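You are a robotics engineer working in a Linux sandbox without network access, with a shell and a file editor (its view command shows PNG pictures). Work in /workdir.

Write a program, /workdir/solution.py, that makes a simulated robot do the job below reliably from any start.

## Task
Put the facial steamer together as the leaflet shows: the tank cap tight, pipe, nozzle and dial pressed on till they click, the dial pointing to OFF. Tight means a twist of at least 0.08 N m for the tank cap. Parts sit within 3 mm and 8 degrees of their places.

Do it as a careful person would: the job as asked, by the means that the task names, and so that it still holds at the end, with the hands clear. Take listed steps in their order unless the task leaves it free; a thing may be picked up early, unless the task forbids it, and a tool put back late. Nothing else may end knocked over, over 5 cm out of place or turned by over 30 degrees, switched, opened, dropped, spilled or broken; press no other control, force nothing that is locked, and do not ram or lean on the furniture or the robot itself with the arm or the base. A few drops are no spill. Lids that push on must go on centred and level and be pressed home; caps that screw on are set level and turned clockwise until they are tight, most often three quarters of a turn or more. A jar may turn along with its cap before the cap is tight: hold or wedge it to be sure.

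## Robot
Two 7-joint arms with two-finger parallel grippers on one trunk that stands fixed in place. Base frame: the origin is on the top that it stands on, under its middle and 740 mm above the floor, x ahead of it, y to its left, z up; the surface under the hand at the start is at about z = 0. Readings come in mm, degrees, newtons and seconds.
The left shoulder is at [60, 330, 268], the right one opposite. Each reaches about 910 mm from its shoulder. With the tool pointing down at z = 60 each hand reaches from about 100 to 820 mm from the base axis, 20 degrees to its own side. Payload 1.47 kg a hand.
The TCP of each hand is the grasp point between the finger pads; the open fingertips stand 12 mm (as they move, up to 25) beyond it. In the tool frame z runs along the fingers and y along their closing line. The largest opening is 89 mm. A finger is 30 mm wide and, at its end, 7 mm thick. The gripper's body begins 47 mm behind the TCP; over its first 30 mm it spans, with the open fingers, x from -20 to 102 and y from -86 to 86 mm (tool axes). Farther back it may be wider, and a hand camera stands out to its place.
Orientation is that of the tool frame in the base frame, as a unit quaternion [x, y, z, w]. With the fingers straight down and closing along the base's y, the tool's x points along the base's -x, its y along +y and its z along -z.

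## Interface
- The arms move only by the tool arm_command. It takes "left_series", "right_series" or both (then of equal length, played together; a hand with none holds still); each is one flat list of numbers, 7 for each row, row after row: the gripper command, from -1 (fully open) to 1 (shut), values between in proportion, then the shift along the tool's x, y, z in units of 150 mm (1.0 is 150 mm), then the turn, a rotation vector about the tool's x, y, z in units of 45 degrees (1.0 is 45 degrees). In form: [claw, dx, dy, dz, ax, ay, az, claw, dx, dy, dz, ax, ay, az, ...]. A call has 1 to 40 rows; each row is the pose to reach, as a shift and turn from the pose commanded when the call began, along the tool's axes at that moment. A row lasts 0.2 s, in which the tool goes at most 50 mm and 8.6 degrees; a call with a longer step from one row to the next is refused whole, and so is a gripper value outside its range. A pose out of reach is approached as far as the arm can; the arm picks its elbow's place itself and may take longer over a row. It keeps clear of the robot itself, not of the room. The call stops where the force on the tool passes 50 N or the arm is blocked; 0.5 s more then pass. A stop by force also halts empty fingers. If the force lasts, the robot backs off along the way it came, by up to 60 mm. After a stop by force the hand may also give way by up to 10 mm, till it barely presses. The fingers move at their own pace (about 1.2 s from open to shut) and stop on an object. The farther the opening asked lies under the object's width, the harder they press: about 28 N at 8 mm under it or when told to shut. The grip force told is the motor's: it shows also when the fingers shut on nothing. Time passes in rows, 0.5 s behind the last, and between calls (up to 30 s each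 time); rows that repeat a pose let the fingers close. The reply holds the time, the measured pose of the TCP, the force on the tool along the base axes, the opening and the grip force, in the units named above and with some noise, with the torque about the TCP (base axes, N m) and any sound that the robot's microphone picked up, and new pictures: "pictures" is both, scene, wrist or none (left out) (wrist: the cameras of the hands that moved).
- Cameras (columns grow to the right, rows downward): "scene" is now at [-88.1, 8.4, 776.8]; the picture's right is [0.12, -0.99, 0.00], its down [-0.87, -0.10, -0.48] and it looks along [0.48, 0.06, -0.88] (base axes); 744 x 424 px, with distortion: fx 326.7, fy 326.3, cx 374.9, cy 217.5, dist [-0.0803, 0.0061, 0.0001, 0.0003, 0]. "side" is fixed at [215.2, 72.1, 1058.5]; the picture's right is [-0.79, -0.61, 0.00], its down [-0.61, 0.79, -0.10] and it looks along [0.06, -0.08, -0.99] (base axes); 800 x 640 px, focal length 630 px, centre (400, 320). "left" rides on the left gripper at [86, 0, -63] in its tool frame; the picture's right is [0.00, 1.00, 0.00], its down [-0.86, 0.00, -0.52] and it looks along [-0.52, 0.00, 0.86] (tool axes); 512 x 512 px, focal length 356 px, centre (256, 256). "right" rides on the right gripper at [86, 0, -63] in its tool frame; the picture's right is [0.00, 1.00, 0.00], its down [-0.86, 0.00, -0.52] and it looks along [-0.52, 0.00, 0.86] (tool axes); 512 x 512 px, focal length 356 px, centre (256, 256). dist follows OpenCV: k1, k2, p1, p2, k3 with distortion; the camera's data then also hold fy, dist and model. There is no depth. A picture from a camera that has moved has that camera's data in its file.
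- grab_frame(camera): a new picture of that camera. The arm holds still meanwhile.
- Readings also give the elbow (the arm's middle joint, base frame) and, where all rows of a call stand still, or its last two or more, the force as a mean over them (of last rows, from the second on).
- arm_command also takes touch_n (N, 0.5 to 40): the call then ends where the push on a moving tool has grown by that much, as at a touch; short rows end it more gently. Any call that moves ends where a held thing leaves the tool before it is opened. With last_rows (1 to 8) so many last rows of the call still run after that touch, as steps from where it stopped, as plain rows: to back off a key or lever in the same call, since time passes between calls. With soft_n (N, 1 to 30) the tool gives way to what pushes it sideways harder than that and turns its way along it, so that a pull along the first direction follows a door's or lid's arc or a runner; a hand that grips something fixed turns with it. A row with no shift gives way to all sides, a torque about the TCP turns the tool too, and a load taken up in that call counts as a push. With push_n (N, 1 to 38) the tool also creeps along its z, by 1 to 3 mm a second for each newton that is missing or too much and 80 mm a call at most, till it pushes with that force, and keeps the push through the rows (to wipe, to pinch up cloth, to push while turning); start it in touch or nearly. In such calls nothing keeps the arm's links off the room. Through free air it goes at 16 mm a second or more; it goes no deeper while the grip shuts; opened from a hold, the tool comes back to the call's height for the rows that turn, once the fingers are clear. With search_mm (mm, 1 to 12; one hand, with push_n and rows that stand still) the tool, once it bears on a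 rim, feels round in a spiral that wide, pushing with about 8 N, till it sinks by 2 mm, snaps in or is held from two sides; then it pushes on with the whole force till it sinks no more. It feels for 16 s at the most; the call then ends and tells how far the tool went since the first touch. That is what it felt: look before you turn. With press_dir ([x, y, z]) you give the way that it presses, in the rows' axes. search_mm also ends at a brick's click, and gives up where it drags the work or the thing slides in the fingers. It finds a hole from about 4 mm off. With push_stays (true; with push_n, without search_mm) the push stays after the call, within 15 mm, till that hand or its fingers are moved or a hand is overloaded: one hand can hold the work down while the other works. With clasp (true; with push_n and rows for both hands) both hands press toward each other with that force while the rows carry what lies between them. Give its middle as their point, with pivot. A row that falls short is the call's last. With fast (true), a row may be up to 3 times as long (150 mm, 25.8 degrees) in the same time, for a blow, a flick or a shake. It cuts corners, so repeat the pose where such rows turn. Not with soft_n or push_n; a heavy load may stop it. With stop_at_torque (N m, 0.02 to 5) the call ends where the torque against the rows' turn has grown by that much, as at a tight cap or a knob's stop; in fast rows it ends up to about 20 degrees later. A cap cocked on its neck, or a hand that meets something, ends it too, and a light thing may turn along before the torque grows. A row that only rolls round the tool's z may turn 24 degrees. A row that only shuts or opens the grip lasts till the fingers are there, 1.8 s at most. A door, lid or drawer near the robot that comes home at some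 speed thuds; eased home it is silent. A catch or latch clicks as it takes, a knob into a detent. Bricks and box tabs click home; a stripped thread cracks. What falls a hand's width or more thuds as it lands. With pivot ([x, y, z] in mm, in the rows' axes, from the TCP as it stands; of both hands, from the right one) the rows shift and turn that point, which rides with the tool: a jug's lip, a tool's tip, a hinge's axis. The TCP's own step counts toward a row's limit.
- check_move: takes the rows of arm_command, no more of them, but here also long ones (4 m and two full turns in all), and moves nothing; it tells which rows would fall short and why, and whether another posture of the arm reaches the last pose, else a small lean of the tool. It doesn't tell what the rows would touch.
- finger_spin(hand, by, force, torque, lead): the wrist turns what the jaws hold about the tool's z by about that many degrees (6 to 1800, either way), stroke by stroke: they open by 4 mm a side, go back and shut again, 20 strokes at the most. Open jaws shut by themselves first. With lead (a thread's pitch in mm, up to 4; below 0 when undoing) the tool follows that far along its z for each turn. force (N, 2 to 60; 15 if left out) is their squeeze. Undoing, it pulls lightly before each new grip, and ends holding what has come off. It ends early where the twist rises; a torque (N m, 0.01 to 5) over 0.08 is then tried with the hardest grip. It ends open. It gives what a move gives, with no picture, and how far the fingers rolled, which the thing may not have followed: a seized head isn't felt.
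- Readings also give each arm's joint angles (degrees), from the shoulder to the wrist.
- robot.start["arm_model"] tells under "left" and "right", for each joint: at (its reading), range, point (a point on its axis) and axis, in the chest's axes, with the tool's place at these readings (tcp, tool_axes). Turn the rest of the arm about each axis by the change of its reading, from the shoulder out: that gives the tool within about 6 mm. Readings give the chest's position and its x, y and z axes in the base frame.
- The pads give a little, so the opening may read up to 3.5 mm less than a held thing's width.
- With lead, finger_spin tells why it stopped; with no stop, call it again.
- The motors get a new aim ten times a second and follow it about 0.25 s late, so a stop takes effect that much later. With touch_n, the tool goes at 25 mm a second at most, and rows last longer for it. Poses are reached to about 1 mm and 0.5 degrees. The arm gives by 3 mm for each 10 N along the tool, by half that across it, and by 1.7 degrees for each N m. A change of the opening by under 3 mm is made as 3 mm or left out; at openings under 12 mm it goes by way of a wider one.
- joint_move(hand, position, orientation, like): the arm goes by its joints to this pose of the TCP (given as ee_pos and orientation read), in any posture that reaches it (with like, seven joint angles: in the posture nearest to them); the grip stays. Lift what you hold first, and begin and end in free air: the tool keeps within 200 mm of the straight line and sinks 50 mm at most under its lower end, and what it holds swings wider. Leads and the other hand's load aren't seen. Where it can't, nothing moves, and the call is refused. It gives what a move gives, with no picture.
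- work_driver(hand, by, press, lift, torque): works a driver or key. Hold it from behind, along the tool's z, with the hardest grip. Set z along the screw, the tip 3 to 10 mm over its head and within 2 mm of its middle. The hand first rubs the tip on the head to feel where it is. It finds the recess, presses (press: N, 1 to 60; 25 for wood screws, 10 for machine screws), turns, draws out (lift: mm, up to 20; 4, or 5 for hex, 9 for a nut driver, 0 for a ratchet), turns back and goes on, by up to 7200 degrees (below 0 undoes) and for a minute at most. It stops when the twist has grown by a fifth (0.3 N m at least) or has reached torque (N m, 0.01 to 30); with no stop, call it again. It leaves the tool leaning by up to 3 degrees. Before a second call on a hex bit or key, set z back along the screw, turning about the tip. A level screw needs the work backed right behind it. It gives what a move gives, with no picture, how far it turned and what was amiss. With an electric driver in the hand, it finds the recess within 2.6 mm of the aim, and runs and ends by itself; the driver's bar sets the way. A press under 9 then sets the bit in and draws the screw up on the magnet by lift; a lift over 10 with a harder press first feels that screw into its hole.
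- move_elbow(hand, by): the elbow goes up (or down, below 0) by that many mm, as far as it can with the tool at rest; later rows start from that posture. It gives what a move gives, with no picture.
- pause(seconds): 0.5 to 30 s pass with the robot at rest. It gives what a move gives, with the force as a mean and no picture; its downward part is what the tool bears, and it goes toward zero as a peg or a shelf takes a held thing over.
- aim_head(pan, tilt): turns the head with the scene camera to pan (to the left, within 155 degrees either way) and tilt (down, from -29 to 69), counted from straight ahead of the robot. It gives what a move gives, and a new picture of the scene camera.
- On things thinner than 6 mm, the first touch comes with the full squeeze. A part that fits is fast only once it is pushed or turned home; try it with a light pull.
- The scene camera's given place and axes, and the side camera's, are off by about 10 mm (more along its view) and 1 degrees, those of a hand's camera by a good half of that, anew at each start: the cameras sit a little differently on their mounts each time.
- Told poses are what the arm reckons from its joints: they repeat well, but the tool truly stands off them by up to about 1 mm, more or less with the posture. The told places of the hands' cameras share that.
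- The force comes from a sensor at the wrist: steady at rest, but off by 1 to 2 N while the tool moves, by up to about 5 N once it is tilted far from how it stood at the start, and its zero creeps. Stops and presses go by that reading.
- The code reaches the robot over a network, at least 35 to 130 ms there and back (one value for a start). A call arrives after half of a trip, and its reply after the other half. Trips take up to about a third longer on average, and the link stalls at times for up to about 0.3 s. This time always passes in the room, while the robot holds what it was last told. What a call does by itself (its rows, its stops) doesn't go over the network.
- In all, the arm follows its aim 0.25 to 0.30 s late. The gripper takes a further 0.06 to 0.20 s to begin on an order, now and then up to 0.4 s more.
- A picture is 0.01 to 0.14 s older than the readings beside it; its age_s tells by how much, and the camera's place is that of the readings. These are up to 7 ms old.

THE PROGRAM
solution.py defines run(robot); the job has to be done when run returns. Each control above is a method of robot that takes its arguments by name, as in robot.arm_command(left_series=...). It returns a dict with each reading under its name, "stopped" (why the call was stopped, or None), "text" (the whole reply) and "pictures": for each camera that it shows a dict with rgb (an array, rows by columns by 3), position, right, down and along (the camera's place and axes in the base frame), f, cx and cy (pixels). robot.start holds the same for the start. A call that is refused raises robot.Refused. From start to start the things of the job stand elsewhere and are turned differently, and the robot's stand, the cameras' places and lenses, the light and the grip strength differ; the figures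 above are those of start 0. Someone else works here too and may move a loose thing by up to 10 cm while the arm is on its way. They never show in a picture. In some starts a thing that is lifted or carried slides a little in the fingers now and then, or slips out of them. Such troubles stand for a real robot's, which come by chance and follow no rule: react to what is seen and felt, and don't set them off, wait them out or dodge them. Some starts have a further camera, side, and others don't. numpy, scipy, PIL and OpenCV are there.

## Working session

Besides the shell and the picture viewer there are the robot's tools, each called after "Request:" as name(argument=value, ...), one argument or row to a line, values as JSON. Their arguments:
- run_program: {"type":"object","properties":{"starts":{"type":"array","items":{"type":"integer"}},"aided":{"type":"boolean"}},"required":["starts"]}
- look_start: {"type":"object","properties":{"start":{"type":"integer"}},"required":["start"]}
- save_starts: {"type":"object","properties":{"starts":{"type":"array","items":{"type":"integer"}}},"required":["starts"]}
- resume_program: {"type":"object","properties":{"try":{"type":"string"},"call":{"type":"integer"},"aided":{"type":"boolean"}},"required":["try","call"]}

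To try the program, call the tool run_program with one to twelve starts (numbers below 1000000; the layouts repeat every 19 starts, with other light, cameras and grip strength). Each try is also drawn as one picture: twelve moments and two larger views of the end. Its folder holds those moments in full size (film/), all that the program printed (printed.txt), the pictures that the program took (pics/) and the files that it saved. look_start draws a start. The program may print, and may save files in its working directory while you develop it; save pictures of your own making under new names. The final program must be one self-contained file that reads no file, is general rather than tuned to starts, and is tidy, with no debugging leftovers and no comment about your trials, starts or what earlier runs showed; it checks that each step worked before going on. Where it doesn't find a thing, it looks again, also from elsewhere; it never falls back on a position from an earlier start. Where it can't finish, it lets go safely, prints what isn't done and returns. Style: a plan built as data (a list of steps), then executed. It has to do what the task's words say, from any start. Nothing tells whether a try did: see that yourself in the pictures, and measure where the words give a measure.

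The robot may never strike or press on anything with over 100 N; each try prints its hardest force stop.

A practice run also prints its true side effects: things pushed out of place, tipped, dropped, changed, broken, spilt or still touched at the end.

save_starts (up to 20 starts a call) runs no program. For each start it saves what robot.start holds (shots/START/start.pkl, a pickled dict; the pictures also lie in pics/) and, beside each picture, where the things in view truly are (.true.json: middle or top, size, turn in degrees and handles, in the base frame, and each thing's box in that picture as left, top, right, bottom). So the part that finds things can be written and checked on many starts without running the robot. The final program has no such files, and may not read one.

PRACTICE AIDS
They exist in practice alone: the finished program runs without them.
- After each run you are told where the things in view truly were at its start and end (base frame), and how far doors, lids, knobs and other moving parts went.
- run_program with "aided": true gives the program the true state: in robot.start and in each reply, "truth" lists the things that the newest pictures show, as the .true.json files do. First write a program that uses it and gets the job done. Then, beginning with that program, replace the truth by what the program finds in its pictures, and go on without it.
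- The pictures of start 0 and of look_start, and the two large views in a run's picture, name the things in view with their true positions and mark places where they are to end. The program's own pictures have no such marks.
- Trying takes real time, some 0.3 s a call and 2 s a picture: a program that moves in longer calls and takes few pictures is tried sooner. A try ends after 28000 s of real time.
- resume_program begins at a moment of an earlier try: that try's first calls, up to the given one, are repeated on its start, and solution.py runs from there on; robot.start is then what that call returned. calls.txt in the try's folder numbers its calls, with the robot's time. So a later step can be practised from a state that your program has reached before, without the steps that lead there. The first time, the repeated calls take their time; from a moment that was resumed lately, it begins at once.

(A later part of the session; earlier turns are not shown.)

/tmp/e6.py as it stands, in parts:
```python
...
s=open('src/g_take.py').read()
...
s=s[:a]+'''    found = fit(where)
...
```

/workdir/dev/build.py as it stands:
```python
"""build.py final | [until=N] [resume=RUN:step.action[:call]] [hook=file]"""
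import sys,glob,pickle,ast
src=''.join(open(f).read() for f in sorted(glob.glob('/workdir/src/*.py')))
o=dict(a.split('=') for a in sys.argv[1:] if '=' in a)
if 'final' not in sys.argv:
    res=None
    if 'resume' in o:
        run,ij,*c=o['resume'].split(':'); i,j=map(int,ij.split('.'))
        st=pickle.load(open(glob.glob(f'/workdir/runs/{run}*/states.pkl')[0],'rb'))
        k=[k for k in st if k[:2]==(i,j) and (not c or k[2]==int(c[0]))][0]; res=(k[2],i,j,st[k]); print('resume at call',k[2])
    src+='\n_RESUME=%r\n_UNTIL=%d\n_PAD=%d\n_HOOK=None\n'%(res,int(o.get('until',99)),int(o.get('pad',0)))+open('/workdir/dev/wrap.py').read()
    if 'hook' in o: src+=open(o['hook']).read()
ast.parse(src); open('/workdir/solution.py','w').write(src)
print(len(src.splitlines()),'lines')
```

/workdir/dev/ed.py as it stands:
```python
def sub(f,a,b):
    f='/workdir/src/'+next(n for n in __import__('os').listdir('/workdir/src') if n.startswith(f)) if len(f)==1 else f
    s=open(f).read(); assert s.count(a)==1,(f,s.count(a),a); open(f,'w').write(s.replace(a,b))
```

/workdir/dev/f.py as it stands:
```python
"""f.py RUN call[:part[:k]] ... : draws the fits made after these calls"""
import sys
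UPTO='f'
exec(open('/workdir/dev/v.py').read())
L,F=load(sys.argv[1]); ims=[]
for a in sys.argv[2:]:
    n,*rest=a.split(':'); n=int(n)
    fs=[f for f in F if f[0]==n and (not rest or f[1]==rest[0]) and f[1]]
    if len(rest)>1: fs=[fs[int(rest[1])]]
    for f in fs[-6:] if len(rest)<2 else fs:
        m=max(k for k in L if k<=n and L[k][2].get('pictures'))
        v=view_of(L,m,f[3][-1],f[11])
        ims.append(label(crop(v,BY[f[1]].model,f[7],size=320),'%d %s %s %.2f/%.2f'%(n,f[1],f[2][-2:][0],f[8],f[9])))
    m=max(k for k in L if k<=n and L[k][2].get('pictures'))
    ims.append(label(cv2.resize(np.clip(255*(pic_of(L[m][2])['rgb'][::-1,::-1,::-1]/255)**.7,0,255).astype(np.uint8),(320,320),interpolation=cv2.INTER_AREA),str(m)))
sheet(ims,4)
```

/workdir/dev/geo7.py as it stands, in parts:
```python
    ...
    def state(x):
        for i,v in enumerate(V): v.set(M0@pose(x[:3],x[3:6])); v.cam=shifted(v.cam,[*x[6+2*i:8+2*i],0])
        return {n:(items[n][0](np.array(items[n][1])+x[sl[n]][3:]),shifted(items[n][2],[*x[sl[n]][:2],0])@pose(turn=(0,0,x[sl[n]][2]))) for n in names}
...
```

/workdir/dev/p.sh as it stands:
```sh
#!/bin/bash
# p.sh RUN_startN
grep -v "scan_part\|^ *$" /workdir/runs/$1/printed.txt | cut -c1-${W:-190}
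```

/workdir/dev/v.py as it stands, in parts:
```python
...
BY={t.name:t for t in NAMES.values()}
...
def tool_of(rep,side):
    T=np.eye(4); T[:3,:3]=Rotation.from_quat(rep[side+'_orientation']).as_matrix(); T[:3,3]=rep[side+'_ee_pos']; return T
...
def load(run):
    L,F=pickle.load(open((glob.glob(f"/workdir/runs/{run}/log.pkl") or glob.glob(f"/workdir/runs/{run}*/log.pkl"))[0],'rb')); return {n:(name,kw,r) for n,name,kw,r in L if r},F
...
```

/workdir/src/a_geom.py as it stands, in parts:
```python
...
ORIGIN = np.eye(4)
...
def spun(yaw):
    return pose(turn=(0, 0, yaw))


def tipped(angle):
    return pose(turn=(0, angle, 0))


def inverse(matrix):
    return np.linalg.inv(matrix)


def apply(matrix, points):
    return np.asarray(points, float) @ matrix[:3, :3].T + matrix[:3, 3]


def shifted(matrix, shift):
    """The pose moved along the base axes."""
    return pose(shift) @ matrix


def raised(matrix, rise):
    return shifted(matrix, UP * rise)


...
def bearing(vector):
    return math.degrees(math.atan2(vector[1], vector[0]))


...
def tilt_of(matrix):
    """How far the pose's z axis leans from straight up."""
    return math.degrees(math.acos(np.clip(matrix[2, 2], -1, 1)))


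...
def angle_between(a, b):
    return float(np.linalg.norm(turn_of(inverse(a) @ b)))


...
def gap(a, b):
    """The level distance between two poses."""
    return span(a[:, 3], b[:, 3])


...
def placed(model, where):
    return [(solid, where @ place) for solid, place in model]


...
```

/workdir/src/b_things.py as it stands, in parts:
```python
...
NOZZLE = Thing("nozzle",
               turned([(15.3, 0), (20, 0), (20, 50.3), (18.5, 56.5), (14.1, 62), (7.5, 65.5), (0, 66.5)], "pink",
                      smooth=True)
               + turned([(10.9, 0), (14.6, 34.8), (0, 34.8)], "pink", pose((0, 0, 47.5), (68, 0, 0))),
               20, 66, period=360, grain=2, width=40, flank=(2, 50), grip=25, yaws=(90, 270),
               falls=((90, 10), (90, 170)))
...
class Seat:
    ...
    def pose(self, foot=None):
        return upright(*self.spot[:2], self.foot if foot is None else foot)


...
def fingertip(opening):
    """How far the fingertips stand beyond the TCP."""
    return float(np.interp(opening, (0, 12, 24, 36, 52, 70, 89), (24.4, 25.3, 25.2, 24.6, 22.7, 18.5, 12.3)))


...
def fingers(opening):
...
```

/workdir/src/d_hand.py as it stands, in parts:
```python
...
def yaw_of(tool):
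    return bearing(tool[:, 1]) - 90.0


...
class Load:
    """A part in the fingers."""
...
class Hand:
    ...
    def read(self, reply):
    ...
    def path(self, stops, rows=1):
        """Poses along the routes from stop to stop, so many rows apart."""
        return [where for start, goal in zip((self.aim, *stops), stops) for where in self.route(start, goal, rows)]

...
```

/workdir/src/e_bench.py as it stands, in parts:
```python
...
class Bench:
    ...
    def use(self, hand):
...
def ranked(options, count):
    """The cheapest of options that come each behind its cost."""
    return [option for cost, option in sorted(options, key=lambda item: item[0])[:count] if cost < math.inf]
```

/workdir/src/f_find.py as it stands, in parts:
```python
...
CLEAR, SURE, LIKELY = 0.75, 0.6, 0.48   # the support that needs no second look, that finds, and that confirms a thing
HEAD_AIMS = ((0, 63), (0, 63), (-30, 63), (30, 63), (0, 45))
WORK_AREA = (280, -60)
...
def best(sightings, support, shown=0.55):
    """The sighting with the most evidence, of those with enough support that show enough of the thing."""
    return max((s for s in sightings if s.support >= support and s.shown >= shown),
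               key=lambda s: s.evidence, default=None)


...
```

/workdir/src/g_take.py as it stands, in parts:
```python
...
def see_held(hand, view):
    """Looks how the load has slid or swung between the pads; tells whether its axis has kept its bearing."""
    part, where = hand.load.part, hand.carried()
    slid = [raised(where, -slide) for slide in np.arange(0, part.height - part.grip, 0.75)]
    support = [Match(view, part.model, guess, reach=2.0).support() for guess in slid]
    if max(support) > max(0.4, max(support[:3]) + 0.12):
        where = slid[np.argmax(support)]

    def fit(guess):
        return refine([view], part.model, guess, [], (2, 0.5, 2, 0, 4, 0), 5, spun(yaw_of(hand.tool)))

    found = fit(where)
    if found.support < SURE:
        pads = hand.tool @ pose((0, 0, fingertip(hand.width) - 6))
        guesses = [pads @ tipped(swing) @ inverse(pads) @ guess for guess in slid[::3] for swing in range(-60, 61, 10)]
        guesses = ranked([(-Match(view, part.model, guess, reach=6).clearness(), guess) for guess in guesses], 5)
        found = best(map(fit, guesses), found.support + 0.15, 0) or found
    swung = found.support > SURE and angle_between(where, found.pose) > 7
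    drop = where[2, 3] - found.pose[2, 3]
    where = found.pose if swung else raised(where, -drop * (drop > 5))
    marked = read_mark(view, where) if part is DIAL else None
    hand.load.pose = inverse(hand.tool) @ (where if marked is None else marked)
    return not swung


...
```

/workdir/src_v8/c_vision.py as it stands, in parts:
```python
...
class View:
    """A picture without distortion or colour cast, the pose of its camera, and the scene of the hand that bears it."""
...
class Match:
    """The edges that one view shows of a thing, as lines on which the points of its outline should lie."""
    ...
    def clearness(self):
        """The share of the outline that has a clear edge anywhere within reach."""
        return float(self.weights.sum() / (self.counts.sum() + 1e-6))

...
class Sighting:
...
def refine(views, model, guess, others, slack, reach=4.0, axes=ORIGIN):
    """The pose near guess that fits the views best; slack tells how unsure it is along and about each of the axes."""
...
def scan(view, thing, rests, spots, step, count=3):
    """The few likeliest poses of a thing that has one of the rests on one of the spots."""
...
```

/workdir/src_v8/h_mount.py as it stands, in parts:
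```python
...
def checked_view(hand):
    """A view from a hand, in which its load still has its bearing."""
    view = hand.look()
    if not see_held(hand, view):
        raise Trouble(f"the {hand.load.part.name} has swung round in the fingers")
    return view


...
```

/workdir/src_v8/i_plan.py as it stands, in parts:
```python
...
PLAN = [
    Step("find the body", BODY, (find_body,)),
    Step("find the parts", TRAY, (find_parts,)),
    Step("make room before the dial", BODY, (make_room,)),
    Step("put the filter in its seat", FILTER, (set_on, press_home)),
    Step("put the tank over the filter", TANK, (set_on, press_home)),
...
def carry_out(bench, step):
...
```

```bash
cd /workdir && W=210 dev/p.sh 057_start202 | grep -E "PICK|study|held|TROUBLE|SWUNG|step|truth" | grep -v "overlook" | head -60; python dev/f.py 052_start208 373:nozzle:2 376:nozzle:0 
```

```text
== step 4.0 set_on tank (call 157, cpu 1)
      truth [322.0, 77.0, 32.0] -108.0 107 [-17.0, 81.0]
      fit tank study>best_fit>fit_part 0.51/1.00 e60 at[276.4  83.2  47.2] moved[ 3.8  3.  16.8] mid err[0.8 0.8 0.5] TILT107/107
      fit tank study>best_fit>fit_part 0.25/1.00 e-122 at[367.   74.   24.7] moved[-2.3  4.1  6.6] mid err[-3.   1.4  1.7] TILT107/79
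      fit tank study>best_fit>fit_part 0.27/1.00 e-82 at[273.8  82.5  39.7] moved[ 1.2  2.4 18.1] mid err[0.1 0.9 0.9] TILT107/97
      fit tank study>best_fit>fit_part 0.49/1.00 e82 at[276.8  83.6  48.7] moved[0.9 3.7 1.9] mid err[0.9 1.1 1.2] TILT107/108
      fit tank study>best_fit>fit_part 0.26/1.00 e-118 at[366.6  74.5  35.8] moved[-2.6  4.6  0.9] mid err[-4.2  1.6  3.7] TILT107/90
      fit tank study>best_fit>fit_part 0.29/1.00 e-78 at[363.3  72.   15. ] moved[-2.8  1.8  5.2] mid err[-3.6  1.2  1.6] TILT107/67
      fit tank study>best_fit>fit_part 0.35/1.00 e-42 at[350.7  75.7  27.8] moved[-2.4 -3.5 -4.5] mid err[-19.1   2.9   5.7] TILT107/78
      fit tank study>best_fit>fit_part 0.22/1.00 e-156 at[258.2  81.9  39.9] moved[3.1 1.7 5.3] mid err[-14.9   3.    7.3] TILT107/90
      fit tank study>best_fit>fit_part 0.40/1.00 e-41 at[351.7  74.1  22.4] moved[ 0.6 -5.2 -1.4] mid err[-16.6   2.6   5.5] TILT107/71
      fit tank study>best_fit>fit_part 0.24/1.00 e-125 at[352.3  79.2  46. ] moved[ 0.7 -0.  -3.1] mid err[-17.9   2.3   5.5] TILT107/99
      fit tank study>best_fit>fit_part 0.33/1.00 e-79 at[260.1  84.9  52.7] moved[3.  4.7 1.6] mid err[-15.6   2.7   5.7] TILT107/107
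      fit tank study>best_fit>fit_part 0.21/1.00 e-139 at[255.9  78.9  29.1] moved[-0.6 -1.3  3.3] mid err[-18.1   2.7   6.6] TILT107/78
      fit tank study>best_fit>fit_part 0.52/1.00 e78 at[276.9  83.3  48. ] moved[ 0.1 -0.3 -0.7] mid err[1.  0.8 0.6] TILT107/108
      fit tank study>best_fit>fit_part 0.49/1.00 e72 at[276.7  83.4  48.2] moved[ 3.5  4.3 13.6] mid err[0.9 1.  0.9] TILT107/108
      fit tank study>best_fit>fit_part 0.26/1.00 e-115 at[367.6  74.   26.5] moved[-2.6  2.7  3.3] mid err[-2.5  1.4  2.6] TILT107/80
      fit tank study>best_fit>fit_part 0.27/1.00 e-75 at[273.9  82.   38.2] moved[ 0.5  2.8 12.3] mid err[0.5 0.8 1.3] TILT107/95
      fit tank study>best_fit>fit_part 0.49/1.00 e85 at[276.7  83.5  48.8] moved[ 0.4  4.6 -2.3] mid err[0.9 1.1 1.2] TILT107/108
      fit tank study>best_fit>fit_part 0.28/1.00 e-93 at[366.8  73.9  34.2] moved[-3.3  2.6 -5.8] mid err[-4.   1.6  3.7] TILT107/88
      fit tank study>best_fit>fit_part 0.30/1.00 e-76 at[363.4  72.2  15.5] moved[-3.7  0.7  0.7] mid err[-3.7  1.2  1.6] TILT107/68
      fit tank study>best_fit>fit_part 0.51/1.00 e57 at[276.3  83.2  46.9] moved[ 5.1 -0.9 13. ] mid err[0.8 0.9 0.5] TILT107/107
      fit tank study>best_fit>fit_part 0.27/1.00 e-113 at[366.  74.  25.] moved[-2.1  1.2 -0.1] mid err[-3.9  1.5  2.6] TILT107/78
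      fit tank study>best_fit>fit_part 0.26/1.00 e-104 at[272.8  79.8  31.4] moved[ 1.1 -4.2  6.3] mid err[-0.3  1.1  2.7] TILT107/86
      fit tank study>best_fit>fit_part 0.48/1.00 e83 at[276.8  83.6  48.8] moved[ 2.8 -0.1 -1.6] mid err[0.9 1.1 1.2] TILT107/108
      fit tank study>best_fit>fit_part 0.27/1.00 e-115 at[366.2  74.   38.9] moved[-1.4  1.1 -3. ] mid err[-4.5  1.5  4.5] TILT107/92
      fit tank study>best_fit>fit_part 0.30/1.00 e-76 at[363.3  72.1  15.5] moved[-2.  -1.  -1.1] mid err[-3.8  1.3  1.7] TILT107/68
      fit tank study>best_fit>fit_part 0.23/1.00 e-146 at[346.3  74.2  25.3] moved[ 1.9 -1.9  5.1] mid err[-23.4   8.1  -8.3] TILT107/91
      fit tank study>best_fit>fit_part 0.14/1.00 e-189 at[250.4  97.7  16.2] moved[ 1.7  0.5 -4. ] mid err[-23.9   9.8 -13.5] TILT107/87
      fit tank study>best_fit>fit_part 0.19/1.00 e-149 at[347.4  75.1  20.8] moved[ 4.6 -1.3  9.2] mid err[-22.4   7.1  -5.8] TILT107/83
      fit tank study>best_fit>fit_part 0.19/1.00 e-161 at[344.   73.9  28.4] moved[ 1.2 -2.6 -8.6] mid err[-25.5   8.2  -7.3] TILT107/94
      fit tank study>best_fit>fit_part 0.14/1.00 e-191 at[251.7  93.   31.1] moved[ 1.4 -3.8 -5.8] mid err[-23.3   9.3 -12.9] TILT107/104
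      fit tank study>best_fit>fit_part 0.18/1.00 e-149 at[254.2  96.4  11.6] moved[ 3.9 -0.4  0.1] mid err[-23.3   6.9  -4.1] TILT107/70
      fit tank study>best_fit>fit_part 0.37/1.00 e-36 at[350.2  75.5  26.4] moved[-1.5  0.7  1.5] mid err[-19.1   3.1   6.3] TILT107/75
      fit tank study>best_fit>fit_part 0.26/1.00 e-125 at[258.2  83.8  48.4] moved[ 3.5  3.8 10.6] mid err[-16.1   2.8   6.1] TILT107/102
      fit tank study>best_fit>fit_part 0.40/1.00 e-34 at[350.4  74.   21.1] moved[ 2.  -1.   4.5] mid err[-17.2   2.8   6.1] TILT107/69
      fit tank study>best_fit>fit_part 0.31/1.00 e-88 at[351.3  75.8  32.1] moved[-0.4  1.  -9.6] mid err[-19.2   2.8   5.7] TILT107/83
      fit tank study>best_fit>fit_part 0.36/1.00 e-67 at[260.2  85.   53.2] moved[ 2.2  5.2 -1. ] mid err[-15.8   2.6   5.4] TILT107/108
      fit tank study>best_fit>fit_part 0.22/1.00 e-129 at[256.9  79.8  31.1] moved[ 2.3 -0.2  2.1] mid err[-16.4   2.1   4.8] TILT107/83
      fit tank study>best_fit>fit_part 0.49/1.00 e75 at[276.8  83.5  48.5] moved[ 0.  -0.1 -0.3] mid err[0.9 1.  1. ] TILT107/108
   PICK tank right polar [ 60.  474.5  55.9 -66.7  -0.   -0.    0. ] stretch 400 leeway 44 tilt 108->90 purchase 32 room 13.0 cpu 20
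      fit tank put_down>see_held>fit 0.80/0.98 e115 at[275.6  83.8  60.4] moved[-1.4  0.3 -2.8] mid err[ 0.4  0.3 -0.3] TILT107/106
      held tank before mid err[1.2 0.1 0.7] TILT107/108 after mid err[1.2 0.1 0.7] TILT107/108 
      fit tank study>best_fit>fit_part 0.59/1.00 e101 at[176.1 100.7  29.4] moved[-0.2  0.3 -0.6] mid err[ 1.1  0.7 -0.2] TILT90/89
      fit tank study>best_fit>fit_part 0.33/1.00 e-54 at[271.5 100.3  28.8] moved[-2.8 -0.1 -1.2] mid err[-1.5  0.8  0.3] TILT90/88
      fit tank study>best_fit>fit_part 0.60/1.00 e112 at[175.9 100.6  28.8] moved[-2.1  0.2  7.5] mid err[ 0.9  0.7 -0.4] TILT90/89
      fit tank study>best_fit>fit_part 0.56/1.00 e56 at[178.  101.2  31.1] moved[  0.1   0.8 -15.6] mid err[ 3.   0.5 -0.8] TILT90/92
      fit tank study>best_fit>fit_part 0.27/1.00 e-98 at[269.4 101.2  41. ] moved[-3.2  0.8 -5.7] mid err[-2.7  0.9  1.9] TILT90/100
      fit tank study>best_fit>fit_part 0.24/1.00 e-109 at[268.1 100.   14.6] moved[-4.5 -0.4 -6.7] mid err[-2.   0.8  1.1] TILT90/70
      fit tank study>best_fit>fit_part 0.59/1.00 e105 at[176.1 100.7  29.4] moved[0.2 0.1 0.6] mid err[ 1.1  0.7 -0.2] TILT90/89
      fit tank study>best_fit>fit_part 0.59/1.00 e102 at[176.1 100.7  29.4] moved[ 0.7 -0.5  2.8] mid err[ 1.1  0.7 -0.2] TILT90/89
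      fit tank study>best_fit>fit_part 0.35/1.00 e-48 at[272.1 100.6  29.9] moved[-1.3 -0.6  2.4] mid err[-0.9  0.8  0.3] TILT90/89
      fit tank study>best_fit>fit_part 0.60/1.00 e92 at[175.9 100.6  28.5] moved[-1.3 -0.6 10.5] mid err[ 0.9  0.7 -0.5] TILT90/88
      fit tank study>best_fit>fit_part 0.58/1.00 e60 at[177.3 100.9  30.2] moved[  0.3  -0.3 -13.1] mid err[ 2.3  0.6 -0.6] TILT90/90
      fit tank study>best_fit>fit_part 0.28/1.00 e-92 at[269.3 101.2  41.1] moved[-2.3 -0.  -3. ] mid err[-2.8  0.9  1.9] TILT90/100
      fit tank study>best_fit>fit_part 0.28/1.00 e-79 at[267.5  97.9  17. ] moved[-4.3 -3.3 -1.7] mid err[-3.8  0.4 -0.5] TILT90/75
      fit tank study>best_fit>fit_part 0.59/1.00 e102 at[176.1 100.7  29.5] moved[-0.   1.8  2.9] mid err[ 1.1  0.7 -0.2] TILT90/89
      fit tank study>best_fit>fit_part 0.34/1.00 e-50 at[271.7 100.5  29.3] moved[-2.4  0.9  1.3] mid err[-1.3  0.8  0.4] TILT90/88
      fit tank study>best_fit>fit_part 0.59/1.00 e64 at[175.8 100.6  27.2] moved[-2.1  1.6  9.2] mid err[ 0.8  0.7 -0.9] TILT90/87
      fit tank study>best_fit>fit_part 0.58/1.00 e60 at[177.4 100.9  30.3] moved[ -0.2   1.9 -13. ] mid err[ 2.4  0.6 -0.6] TILT90/91
```

View /workdir/dev/a.png

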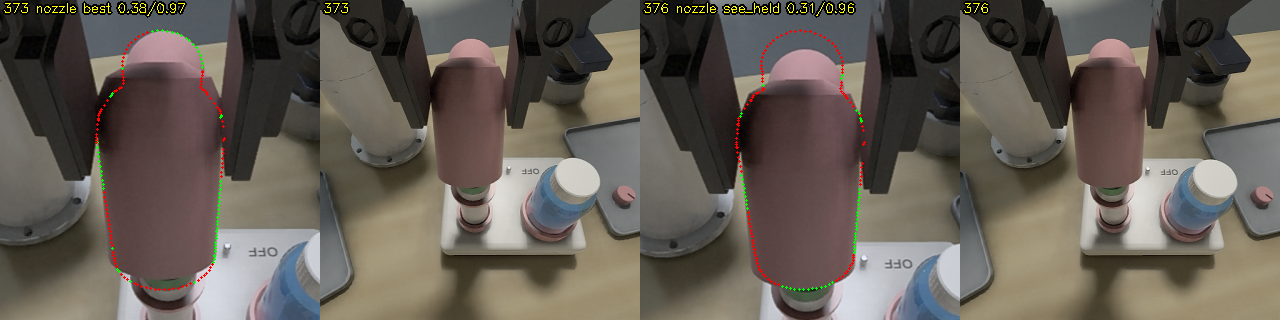

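```bash
cd /workdir
cat > dev/t50.py <<'E'
# builds the set of held views
UPTO='f'
exec(open('/workdir/dev/v.py').read())
import os
D=[]
for d in sorted(glob.glob('/workdir/runs/0[2-9]*_start*')):
    if not os.path.exists(d+'/log.pkl'): continue
    try: L,F=load(os.path.basename(d))
    except Exception as e: continue
    for f in F:
        if len(f)>11 and f[2]==['held'] and f[10] and f[0] in L and L[f[0]][2].get('pictures'):
            rep=L[f[0]][2]; side=next(iter(rep['pictures']))
            D.append(dict(run=os.path.basename(d),n=f[0],part=f[1],cam=f[3][0],before=f[4],after=f[7],truth=f[10],white=f[11],pic=rep['pictures'][side],tool=tool_of(rep,side),width=rep[side+'_width']))
pickle.dump(D,open('/workdir/dev/held.pkl','wb')); print(len(D))
for d in D:
    p=BY[d['part']]; t=d['truth']
    tl=t['tilt']; tb=tilt_of(d['before'])
    if p.reversible: tl,tb=min(tl,180-tl),min(tb,180-tb)
    e=apply(d['before'],p.middle)-t['centre']
    if abs(tl-tb)>5 or abs(e[2])>(9 if p is NOZZLE else 4): print(d['run'],d['n'],d['part'],'tilt %.0f was %.0f now %.0f'%(t['tilt'],tilt_of(d['before']),tilt_of(d['after'])),e,apply(d['after'],p.middle)-t['centre'])
E
python dev/t50.py; nproc
```

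```text
1147
031_start12 93 tank tilt 1 was 0 now 0 [ 0.3 -0.6 12.2] [ 0.3 -0.6 12.2]
031_start3 838 nozzle tilt 6 was 0 now 0 [ 6.5 -0.3 -5. ] [ 6.5 -0.3 -5. ]
034_start17 109 tank tilt 0 was 0 now 0 [-0.3  0.2  6.7] [-0.3  0.2  6.7]
039_start56 181 tank tilt 0 was 0 now 0 [ 0.5 -1.2  9.5] [ 0.5 -1.2  0.5]
040_start48 414 basket tilt 91 was 75 now 75 [ 0.  -0.5 -1.9] [ 0.  -0.5 -1.9]
045_start85 324 basket tilt 0 was 0 now 0 [-0.3 -0.5 -6. ] [-0.3 -0.5 -6. ]
045_start85 327 basket tilt 0 was 0 now 0 [ 0.  -0.1 -5.9] [ 0.  -0.1 -5.9]
045_start89 133 filter tilt 0 was 0 now 48 [ 0.2  0.6 -5. ] [-8.2 -7.1  1.5]
045_start89 136 filter tilt 0 was 48 now 3 [-8.2 -6.7  0.9] [-3.7 -2.6 -5.8]
052_start208 373 nozzle tilt 34 was 0 now 0 [11.2 -2.  19.6] [11.2 -2.  -1.4]
052_start208 376 nozzle tilt 34 was 0 now 0 [11.7 -2.3 -1.4] [11.7 -2.3 -1.4]
2
```

```bash
cd /workdir && cat > dev/t51.py <<'E'
UPTO='f'
exec(open('/workdir/dev/v.py').read())
D=pickle.load(open('/workdir/dev/held.pkl','rb'))
def vw(d):
    p=dict(d['pic']); p['rgb']=cv2.imdecode(p['rgb'],1); part=BY[d['part']]
    return View(p,d['cam'],d['white'],placed(fingers(d['width']),d['tool'])+placed(part.model,d['before']))
def search(d,mode):
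    part,where,tool,view=BY[d['part']],d['before'],d['tool'],vw(d)
    level=spun(yaw_of(tool))
    fit=lambda g: refine([view],part.model,g,[],(2,.5,2,0,4,0),5,level)
    pads=tool@pose((0,0,fingertip(d['width'])-6))
    slid=[raised(where,-s) for s in np.arange(0,part.height-part.grip,.75)]
    t0=time.time()
    if mode=='old':
        g=[pads@tipped(s)@inverse(pads)@x for x in slid[::3] for s in range(-60,61,10)]
        g=ranked([(-Match(view,part.model,x,reach=6).clearness(),x) for x in g],5)
    elif mode=='off':
        g=[pads@pose((a,0,0),(0,s,0))@inverse(pads)@x for x in slid[::5] for s in range(-60,61,10) for a in (-10,-5,0,5,10)]
        g=ranked([(-Match(view,part.model,x,reach=5).clearness(),x) for x in g],8)
    elif mode=='scan':
        mid=apply(where,part.middle)
        rests=[pose(turn=level[:3,1]*s)@pose(-mid)@where for s in range(-60,61,6)]
        spots=apply(shifted(level,mid),[(x,0,z) for x in np.arange(-25,25.1,1.5) for z in np.arange(part.grip-part.height,8,1.5)])
        g=scan(view,part,rests,spots,1.5,5)
    S=sorted(map(fit,g),key=lambda s:-s.evidence)
    return ' '.join('%.2f/e%.0f t%.0f %s'%(s.support,s.evidence,tilt_of(s.pose),(apply(s.pose,part.middle)-d['truth']['centre']).round()) for s in S[:3])+' %.1fs'%(time.time()-t0)
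if __name__=='__main__':
  for d in D:
    if (d['run'],d['n']) in (('052_start208',373),('052_start208',376),('031_start3',838),('045_start89',133),('040_start48',414)):
        print(d['run'],d['n'],d['part'],d['truth']['tilt'])
        for m in ('old','off','scan'): print('   ',m,search(d,m))
E
python dev/t51.py
```

```text
031_start3 838 nozzle 6
    old 0.77/e62 t5 [ 9. -0. -3.] 0.77/e62 t5 [ 9. -0. -3.] 0.77/e61 t5 [ 9. -0. -3.] 1.3s
    off 0.77/e62 t5 [ 9. -0. -3.] 0.77/e62 t5 [ 9. -0. -3.] 0.75/e59 t5 [ 9. -0. -3.] 3.3s
    scan 0.77/e62 t5 [ 9. -0. -3.] 0.77/e62 t5 [ 9. -0. -3.] 0.48/e14 t8 [16. -0. -1.] 0.6s
040_start48 414 basket 91
    old 0.32/e-10 t82 [ 0.  0. -3.] 0.27/e-13 t75 [ 1.  3. -4.] 0.28/e-14 t75 [ 1.  4. -4.] 0.4s
    off 0.51/e4 t83 [ 0.  2. -2.] 0.46/e0 t83 [ 1.  3. -2.] 0.46/e-1 t83 [ 1.  3. -2.] 1.1s
    scan 0.50/e5 t83 [-0. -2.  1.] 0.25/e-15 t77 [ 0. 10. -5.] 0.30/e-16 t78 [-0. -2.  2.] 0.4s
045_start89 133 filter 0
    old 0.70/e16 t48 [-8. -7.  1.] 0.70/e15 t49 [-9. -8.  0.] 0.61/e-1 t47 [-11. -10.  -3.] 0.3s
    off 0.86/e30 t3 [-4. -3. -5.] 0.86/e30 t4 [-4. -3. -6.] 0.85/e27 t5 [-4. -4. -6.] 0.7s
    scan 0.86/e30 t3 [-4. -3. -5.] 0.59/e9 t35 [ -9.  -9. -13.] 0.57/e8 t63 [3. 3. 2.] 0.6s
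052_start208 373 nozzle 34
    old 0.38/e-4 t20 [12. -2. -3.] 0.32/e-14 t17 [13. -2. -7.] 0.31/e-16 t19 [ 18.  -3. -13.] 1.5s
    off 0.74/e56 t34 [ 9. -1.  1.] 0.74/e56 t34 [ 9. -1.  1.] 0.74/e56 t34 [ 9. -1.  1.] 3.4s
    scan 0.74/e56 t34 [ 9. -1.  1.] 0.74/e56 t34 [ 9. -1.  1.] 0.52/e20 t36 [ 8. -1.  2.] 0.6s
052_start208 376 nozzle 34
    old 0.37/e-6 t22 [ 18.  -3. -10.] 0.36/e-7 t20 [13. -2. -4.] 0.30/e-17 t3 [ 11.  -2. -10.] 1.3s
    off 0.75/e56 t34 [ 9. -2.  1.] 0.75/e56 t34 [ 9. -2.  1.] 0.74/e55 t34 [ 9. -2.  1.] 3.3s
    scan 0.75/e56 t34 [ 9. -2.  1.] 0.75/e56 t34 [ 9. -2.  1.] 0.52/e19 t26 [ 8. -1. -4.] 0.6s
```

```bash
cd /workdir && cat > dev/t52.py <<'E'
import sys,os
os.environ['OMP_NUM_THREADS']='1'; os.environ['OPENBLAS_NUM_THREADS']='1'
__name__='x'
exec(open('/workdir/dev/t51.py').read())
cv2.setNumThreads(1)
mode=sys.argv[1]; R=[]
for d in D:
    part,where,tool,view=BY[d['part']],d['before'],d['tool'],vw(d)
    level=spun(yaw_of(tool))
    slid=[raised(where,-s) for s in np.arange(0,part.height-part.grip,.75)]
    support=[Match(view,part.model,g,reach=2.).support() for g in slid]
    if max(support)>max(.4,max(support[:3])+.12): where=slid[np.argmax(support)]
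    fit=lambda g: refine([view],part.model,g,[],(2,.5,2,0,4,0),5,level)
    first=fit(where); S=[]
    if first.support<SURE:
        pads=tool@pose((0,0,fingertip(d['width'])-6))
        if mode=='off':
            g=[pads@pose((a,0,0),(0,s,0))@inverse(pads)@x for x in slid[::5] for s in range(-60,61,10) for a in (-10,-5,0,5,10)]
            g=ranked([(-Match(view,part.model,x,reach=5).clearness(),x) for x in g],6)
        else:
            mid=apply(d['before'],part.middle)
            rests=[pose(turn=level[:3,1]*s)@pose(-mid)@d['before'] for s in range(-60,61,6)]
            spots=apply(shifted(level,mid),[(x,0,z) for x in np.arange(-25,25.1,1.5) for z in np.arange(part.grip-part.height,8,1.5)])
            g=scan(view,part,rests,spots,1.5,6)
        S=[vars(s) for s in map(fit,g)]
    R.append((where,vars(first),S))
pickle.dump(R,open('/workdir/dev/held_%s.pkl'%mode,'wb'))
E
(time python dev/t52.py off) > /tmp/o1 2>&1 & (time python dev/t52.py scan) > /tmp/o2 2>&1; wait; cat /tmp/o1 /tmp/o2
```

```text
real	5m24.217s
user	5m20.143s
sys	0m1.787s

real	3m12.974s
user	3m9.139s
sys	0m1.195s
```

```bash
cd /workdir && cat > dev/t53.py <<'E'
__name__='x'
exec(open('/workdir/dev/t51.py').read())
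for mode in ('off','scan'):
    R=pickle.load(open('/workdir/dev/held_%s.pkl'%mode,'rb')); print(mode,sum(bool(r[2]) for r in R))
    for d,(where,first,S) in zip(D,R):
        first=Sighting(**first); S=[Sighting(**s) for s in S]; part=BY[d['part']]
        found=best(S,first.support+.15,0) or first
        a=angle_between(where,found.pose); g=gap(where,found.pose)
        if (found.support>SURE and (a>7 or g>4)) or found.support<.45:
            t=d['truth']
            print('  ',d['run'],d['n'],d['part'],'first %.2f found %.2f shown %.2f ang %.0f gap %.1f'%(first.support,found.support,found.shown,a,g),'true tilt',t['tilt'],'was %.0f'%tilt_of(where),'err where',apply(where,part.middle)-t['centre'],'found',apply(found.pose,part.middle)-t['centre'])
E
python dev/t53.py
```

```text
off 48
   031_start3 838 nozzle first 0.75 found 0.75 shown 0.94 ang 5 gap 5.1 true tilt 6 was 0 err where [ 6.5 -0.3 -5. ] found [ 9.  -0.3 -3.3]
   036_start28 355 filter first 0.89 found 0.89 shown 0.92 ang 4 gap 6.0 true tilt 180 was 180 err where [ 0.2 -0.2  0.1] found [-4.1  2.  -1.4]
   036_start28 471 filter first 0.95 found 0.95 shown 0.89 ang 5 gap 6.1 true tilt 180 was 180 err where [ 0.   0.7 -0.3] found [-0.7  5.5 -1.8]
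   036_start28 1123 filter first 0.80 found 0.80 shown 0.95 ang 4 gap 5.8 true tilt 180 was 180 err where [-0.4 -0.3  0.1] found [-5.   1.1 -1.1]
   045_start86 128 filter first 0.84 found 0.84 shown 0.94 ang 2 gap 4.2 true tilt 0 was 0 err where [0.9 0.4 0.2] found [-2.6 -2.7 -4.2]
   045_start89 130 filter first 0.88 found 0.88 shown 1.00 ang 3 gap 4.5 true tilt 0 was 0 err where [ 1.   1.2 -0.1] found [-2.8 -2.3 -5.9]
   045_start89 133 filter first 0.49 found 0.86 shown 1.00 ang 3 gap 4.5 true tilt 0 was 0 err where [ 0.2  0.6 -5. ] found [-3.6 -3.  -5.2]
   045_start89 136 filter first 0.59 found 0.89 shown 1.00 ang 53 gap 17.7 true tilt 0 was 48 err where [-8.2 -6.7  0.9] found [-4.2 -3.1 -6.6]
   052_start208 373 nozzle first 0.18 found 0.74 shown 1.00 ang 34 gap 16.0 true tilt 34 was 0 err where [11.2 -2.  19.6] found [ 8.9 -1.5  1.1]
   052_start208 376 nozzle first 0.31 found 0.75 shown 1.00 ang 34 gap 15.9 true tilt 34 was 0 err where [11.7 -2.3 -1.4] found [ 9.5 -1.7  1. ]
scan 48
   031_start3 838 nozzle first 0.75 found 0.75 shown 0.94 ang 5 gap 5.1 true tilt 6 was 0 err where [ 6.5 -0.3 -5. ] found [ 9.  -0.3 -3.3]
   036_start28 355 filter first 0.89 found 0.89 shown 0.92 ang 4 gap 6.0 true tilt 180 was 180 err where [ 0.2 -0.2  0.1] found [-4.1  2.  -1.4]
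   036_start28 471 filter first 0.95 found 0.95 shown 0.89 ang 5 gap 6.1 true tilt 180 was 180 err where [ 0.   0.7 -0.3] found [-0.7  5.5 -1.8]
   036_start28 1123 filter first 0.80 found 0.80 shown 0.95 ang 4 gap 5.8 true tilt 180 was 180 err where [-0.4 -0.3  0.1] found [-5.   1.1 -1.1]
   045_start86 128 filter first 0.84 found 0.84 shown 0.94 ang 2 gap 4.2 true tilt 0 was 0 err where [0.9 0.4 0.2] found [-2.6 -2.7 -4.2]
   045_start89 130 filter first 0.88 found 0.88 shown 1.00 ang 3 gap 4.5 true tilt 0 was 0 err where [ 1.   1.2 -0.1] found [-2.8 -2.3 -5.9]
   045_start89 136 filter first 0.59 found 0.90 shown 1.00 ang 49 gap 18.6 true tilt 0 was 48 err where [-8.2 -6.7  0.9] found [-2.9 -1.9 -4.6]
   052_start208 373 nozzle first 0.18 found 0.74 shown 1.00 ang 34 gap 16.1 true tilt 34 was 0 err where [11.2 -2.  19.6] found [ 8.9 -1.5  1.1]
   052_start208 376 nozzle first 0.31 found 0.75 shown 1.00 ang 34 gap 16.0 true tilt 34 was 0 err where [11.7 -2.3 -1.4] found [ 9.4 -1.7  1. ]
```

```bash
cd /workdir && cat > /tmp/e2.py <<'E'
exec(open('dev/ed.py').read())
sub('g','''        guesses = [pads @ tipped(swing) @ inverse(pads) @ guess for guess in slid[::3] for swing in range(-60, 61, 10)]
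        guesses = ranked([(-Match(view, part.model, guess, reach=6).clearness(), guess) for guess in guesses], 5)
''','''        guesses = [pads @ pose((aside, 0, 0), (0, swing, 0)) @ inverse(pads) @ guess
                   for guess, swing, aside in product(slid[::5], range(-60, 61, 10), range(-10, 11, 5))]
        guesses = ranked([(-Match(view, part.model, guess, reach=5).clearness(), guess) for guess in guesses], 6)
''')
sub('g','''swung between the pads; tells whether its axis has kept its bearing."""''','''swung between the pads; tells whether it is seen to have kept its bearing."""''')
sub('g','''    if max(support) > max(0.4, max(support[:3]) + 0.12):''','''    if max(support) > max(FAINT, max(support[:3]) + 0.12):''')
sub('g','''    return not swung
''','''    return found.support > FAINT and not swung
''')
sub('f','''HEAD_AIMS =''','''FAINT = 0.4                             # with less support, a thing is not as it was thought to be
HEAD_AIMS =''')
sub('h','''has swung round in the fingers''','''has shifted in the fingers''')
E
python /tmp/e2.py; cat >> dev/t53.py <<'E'
import collections
M=collections.defaultdict(list)
for d,(where,first,S) in zip(D,R):
    first=Sighting(**first); S=[Sighting(**s) for s in S]
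    M[d['part']].append(round((best(S,first.support+.15,0) or first).support,2))
for k,v in M.items(): print(k,len(v),sorted(v)[:10])
E
python dev/t53.py | tail -8
python - <<'E'
import pickle,numpy as np
L,F=pickle.load(open('/workdir/runs/052_start208/log.pkl','rb'))
f=[f for f in F if f[0]==373 and f[2]==['held']][0]
open('/workdir/dev/h_swung.py','w').write('''
def _HOOK(p):
    p.n=372; b=Bench(p); h=b.hand; h.read(p.start); h.aim=h.tool; h.opening=30; h.clicked=False
    b.loose.pop(NOZZLE); h.load=Load(NOZZLE,inverse(h.tool)@np.array(%r),h.width,ORIGIN)
    for s in PLAN: print(carry_out(b,s))
'''%f[4].tolist())
E
python dev/build.py pad=1 resume=052_start208:9.0 until=9 hook=dev/h_swung.py
```

```text
filter 184 [0.63, 0.63, 0.63, 0.63, 0.68, 0.69, 0.7, 0.7, 0.7, 0.7]
tank 146 [0.49, 0.5, 0.53, 0.58, 0.59, 0.6, 0.6, 0.6, 0.6, 0.6]
cap 134 [0.74, 0.75, 0.78, 0.79, 0.8, 0.8, 0.81, 0.81, 0.82, 0.82]
pipe 137 [0.61, 0.68, 0.68, 0.69, 0.71, 0.71, 0.71, 0.72, 0.72, 0.73]
basket 136 [0.5, 0.72, 0.72, 0.74, 0.75, 0.75, 0.75, 0.76, 0.77, 0.78]
wick 132 [0.66, 0.74, 0.74, 0.75, 0.76, 0.76, 0.77, 0.77, 0.77, 0.77]
nozzle 145 [0.5, 0.52, 0.53, 0.54, 0.54, 0.55, 0.56, 0.56, 0.56, 0.56]
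dial 133 [0.55, 0.58, 0.6, 0.6, 0.6, 0.62, 0.62, 0.63, 0.64, 0.64]
resume at call 355
2327 lines
```

Request:
resume_program(
  try="052_start208",
  call=372,
  aided=true,
)

```text
start 208: the program ran to its end; ended at 736 s after 83 calls; force stops 0; side effects: none; picture: runs/058_start208/film.png
truly, at the start (base frame, mm): steamer body middle [205.0, -201.0, 32.0], turned -81.0 degrees; charcoal filter middle [245.0, 57.0, 19.0], turned -90.0 degrees; water tank middle [235.0, 122.0, 53.0], turned -90.0 degrees; aroma basket middle [175.0, -443.0, 18.0], turned -71.0 degrees; aroma wick middle [243.0, -425.0, 23.0], turned -71.0 degrees; tank cap middle [175.0, -8.0, 13.0], turned -90.0 degrees; steam pipe middle [289.0, -573.0, 54.0], turned -71.0 degrees; swivel nozzle middle [254.0, -498.0, 41.0], turned -51.0 degrees; dial knob middle [245.0, -3.0, 13.0], turned -150.0 degrees; steamer leaflet middle [497.0, -242.0, 133.0], turned -89.0 degrees; left steamer tray middle [205.0, 77.0, 7.0], turned -90.0 degrees; honey stock carton middle [590.0, 175.0, 55.0], turned -91.0 degrees; right steamer tray middle [231.0, -513.0, 7.0], turned -71.0 degrees
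truly, at the end (base frame, mm): steamer body middle [227.0, -169.0, 32.0], turned -102.0 degrees; charcoal filter middle [257.0, -132.0, 60.0], turned -176.0 degrees; water tank middle [257.0, -133.0, 94.0], turned -43.0 degrees; aroma basket middle [239.0, -217.0, 141.0], turned 7.0 degrees; aroma wick middle [240.0, -217.0, 149.0], turned -7.0 degrees; tank cap middle [257.0, -133.0, 139.0], turned 62.0 degrees; steam pipe middle [239.0, -217.0, 95.0], turned 7.0 degrees; swivel nozzle middle [230.0, -216.0, 168.0], turned -98.0 degrees; dial knob middle [245.0, -3.0, 13.0], turned -150.0 degrees; steamer leaflet middle [497.0, -242.0, 133.0], turned -89.0 degrees; aloe stock carton middle [590.0, 415.0, 55.0], turned -88.0 degrees; honey stock carton middle [590.0, 175.0, 55.0], turned -91.0 degrees; right steamer tray middle [231.0, -513.0, 7.0], turned -71.0 degrees; left steamer tray middle [205.0, 77.0, 7.0], turned -90.0 degrees
                                                                                                                                                                                                                                                                                                                                                                                                                                                                                                                                                                                                                                                                                                                                                                                                                                                                                                                                                                                                                                                                                                                                                                                                                                                                                                                                                                                                                                                                                                     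                                                                                                                                                                                                                                                                                                                                                                                                                                                                                                                                                                                                                                                                                                                                                                                                                                                                                                                                                                                                                                     
TROUBLES
 (375, 'the nozzle has shifted in the fingers')
```

```bash
cd /workdir
awk 'length>120{print FILENAME": "FNR}' src/*.py; rm -rf src_v9; cp -r src src_v9; python dev/build.py pad=1
```

```text
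2322 lines
```

Request:
run_program(
  starts=[218,219,220,221,222,227,229,212,213,214],
  aided=true,
)

```text
start 218: the program ran to its end; ended at 767 s after 440 calls; force stops 0; side effects: none; picture: runs/059_start218/film.png
truly, at the start (base frame, mm): steamer body middle [207.0, -193.0, 32.0], turned -73.0 degrees; charcoal filter middle [245.0, 57.0, 19.0], turned -90.0 degrees; water tank middle [235.0, 122.0, 53.0], turned -90.0 degrees; aroma basket middle [178.0, -437.0, 18.0], turned -93.0 degrees; aroma wick middle [248.0, -446.0, 23.0], turned -93.0 degrees; tank cap middle [175.0, -8.0, 13.0], turned -90.0 degrees; steam pipe middle [235.0, -600.0, 54.0], turned -93.0 degrees; swivel nozzle middle [231.0, -518.0, 41.0], turned -73.0 degrees; dial knob middle [245.0, -3.0, 13.0], turned -150.0 degrees; honey stock carton middle [590.0, 175.0, 55.0], turned -91.0 degrees; steamer leaflet middle [481.0, -267.0, 133.0], turned -100.0 degrees; right steamer tray middle [204.0, -524.0, 7.0], turned -93.0 degrees; left steamer tray middle [205.0, 77.0, 7.0], turned -90.0 degrees
truly, at the end (base frame, mm): steamer body middle [230.0, -161.0, 32.0], turned -94.0 degrees; charcoal filter middle [255.0, -121.0, 60.0], turned 177.0 degrees; water tank middle [255.0, -121.0, 94.0], turned -81.0 degrees; aroma basket middle [250.0, -206.0, 141.0], turned -19.0 degrees; aroma wick middle [250.0, -206.0, 149.0], turned -8.0 degrees; tank cap middle [255.0, -121.0, 139.0], turned 39.0 degrees; steam pipe middle [250.0, -206.0, 95.0], turned -9.0 degrees; swivel nozzle middle [241.0, -206.0, 168.0], turned -93.0 degrees; dial knob middle [194.0, -159.0, 54.0], turned -94.0 degrees; right steamer tray middle [204.0, -524.0, 7.0],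 turned -93.0 degrees; aloe stock carton middle [590.0, 415.0, 55.0], turned -88.0 degrees; honey stock carton middle [590.0, 175.0, 55.0], turned -91.0 degrees; olive stock carton middle [590.0, -630.0, 55.0], turned -92.0 degrees; steamer leaflet middle [481.0, -267.0, 133.0], turned -100.0 degrees; left steamer tray middle [205.0, 77.0, 7.0], turned -90.0 degrees
                                                                                                                                                                                                                                                                                                                                                                                                                                                                                                                                                                                                                                                                                                                                                                                                                                                                                                                                                                                                                                                                                                                                                                                                                                                                                                                                                                                                                                                                                                                                                                                                                                                                                                                                                                                                                                                                                                                                                                                                                                                                                                               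                                                                                                                                                                                                                                                                                                                                                                                                                                                                           
TROUBLES

start 219: the program ran to its end; ended at 801 s after 472 calls; force stops 0; side effects: none; picture: runs/059_start219/film.png
truly, at the start (base frame, mm): steamer body middle [214.0, -240.0, 32.0], turned -90.0 degrees; charcoal filter middle [245.0, 7.0, 19.0], turned -90.0 degrees; water tank middle [235.0, 72.0, 53.0], turned -90.0 degrees; aroma basket middle [174.0, -459.0, 18.0], turned -85.0 degrees; aroma wick middle [244.0, -458.0, 23.0], turned -85.0 degrees; tank cap middle [175.0, -58.0, 13.0], turned -90.0 degrees; steam pipe middle [252.0, -613.0, 54.0], turned -85.0 degrees; swivel nozzle middle [237.0, -532.0, 41.0], turned -65.0 degrees; dial knob middle [245.0, -53.0, 13.0], turned -150.0 degrees; honey stock carton middle [590.0, 125.0, 55.0], turned -91.0 degrees; left steamer tray middle [205.0, 27.0, 7.0], turned -90.0 degrees; steamer leaflet middle [490.0, -323.0, 133.0], turned -99.0 degrees; right steamer tray middle [211.0, -541.0, 7.0], turned -85.0 degrees
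truly, at the end (base frame, mm): steamer body middle [235.0, -207.0, 32.0], turned -113.0 degrees; charcoal filter middle [271.0, -176.0, 60.0], turned 173.0 degrees; water tank middle [271.0, -177.0, 94.0], turned -25.0 degrees; aroma basket middle [238.0, -256.0, 141.0], turned -19.0 degrees; aroma wick middle [239.0, -256.0, 149.0], turned 12.0 degrees; tank cap middle [271.0, -177.0, 139.0], turned 65.0 degrees; steam pipe middle [238.0, -256.0, 95.0], turned -19.0 degrees; swivel nozzle middle [230.0, -252.0, 168.0], turned -112.0 degrees; dial knob middle [201.0, -192.0, 54.0], turned -112.0 degrees; right steamer tray middle [211.0, -541.0, 7.0], turned -85.0 degrees; aloe stock carton middle [590.0, 365.0, 55.0], turned -88.0 degrees; honey stock carton middle [590.0, 125.0, 55.0], turned -91.0 degrees; steamer leaflet middle [490.0, -323.0, 133.0], turned -99.0 degrees; olive stock carton middle [590.0, -680.0, 55.0], turned -92.0 degrees
                                                                                                                                                                                                                                                                                                                                                                                                                                                                                                                                                                                                                                                                                                                                                                                                                                                                                                                                                                                                                                                                                                                                                                                                                                                                                                                                                                                                                                                                                           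                                                                                                                                                                                                                                                                                                                                                                                                                                                                                                                                                                                                                                                                                                                                                                                                                                                                                                                                                                                                                                                                                               
TROUBLES

start 220: the program ran to its end; ended at 755 s after 463 calls; force stops 0; side effects: none; picture: runs/059_start220/film.png
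truly, at the start (base frame, mm): steamer body middle [204.0, -244.0, 32.0], turned -78.0 degrees; charcoal filter middle [245.0, 7.0, 19.0], turned -90.0 degrees; water tank middle [235.0, 72.0, 53.0], turned -90.0 degrees; aroma basket middle [163.0, -437.0, 18.0], turned -89.0 degrees; aroma wick middle [233.0, -441.0, 23.0], turned -89.0 degrees; tank cap middle [175.0, -58.0, 13.0], turned -90.0 degrees; steam pipe middle [231.0, -596.0, 54.0], turned -89.0 degrees; swivel nozzle middle [221.0, -514.0, 41.0], turned -69.0 degrees; dial knob middle [245.0, -53.0, 13.0], turned -150.0 degrees; steamer leaflet middle [470.0, -279.0, 133.0], turned -101.0 degrees; honey stock carton middle [590.0, 125.0, 55.0], turned -91.0 degrees; left steamer tray middle [205.0, 27.0, 7.0], turned -90.0 degrees; right steamer tray middle [194.0, -522.0, 7.0], turned -89.0 degrees
truly, at the end (base frame, mm): steamer body middle [227.0, -210.0, 32.0], turned -97.0 degrees; charcoal filter middle [255.0, -171.0, 60.0], turned 173.0 degrees; water tank middle [254.0, -171.0, 94.0], turned -13.0 degrees; aroma basket middle [243.0, -256.0, 141.0], turned -23.0 degrees; aroma wick middle [244.0, -256.0, 149.0], turned -6.0 degrees; tank cap middle [254.0, -171.0, 139.0], turned 77.0 degrees; steam pipe middle [243.0, -256.0, 95.0], turned -6.0 degrees; swivel nozzle middle [235.0, -255.0, 168.0], turned -97.0 degrees; dial knob middle [191.0, -205.0, 54.0], turned -98.0 degrees; right steamer tray middle [194.0, -522.0, 7.0], turned -89.0 degrees; aloe stock carton middle [590.0, 365.0, 55.0], turned -88.0 degrees; honey stock carton middle [590.0, 125.0, 55.0], turned -91.0 degrees; olive stock carton middle [590.0, -680.0, 55.0], turned -92.0 degrees
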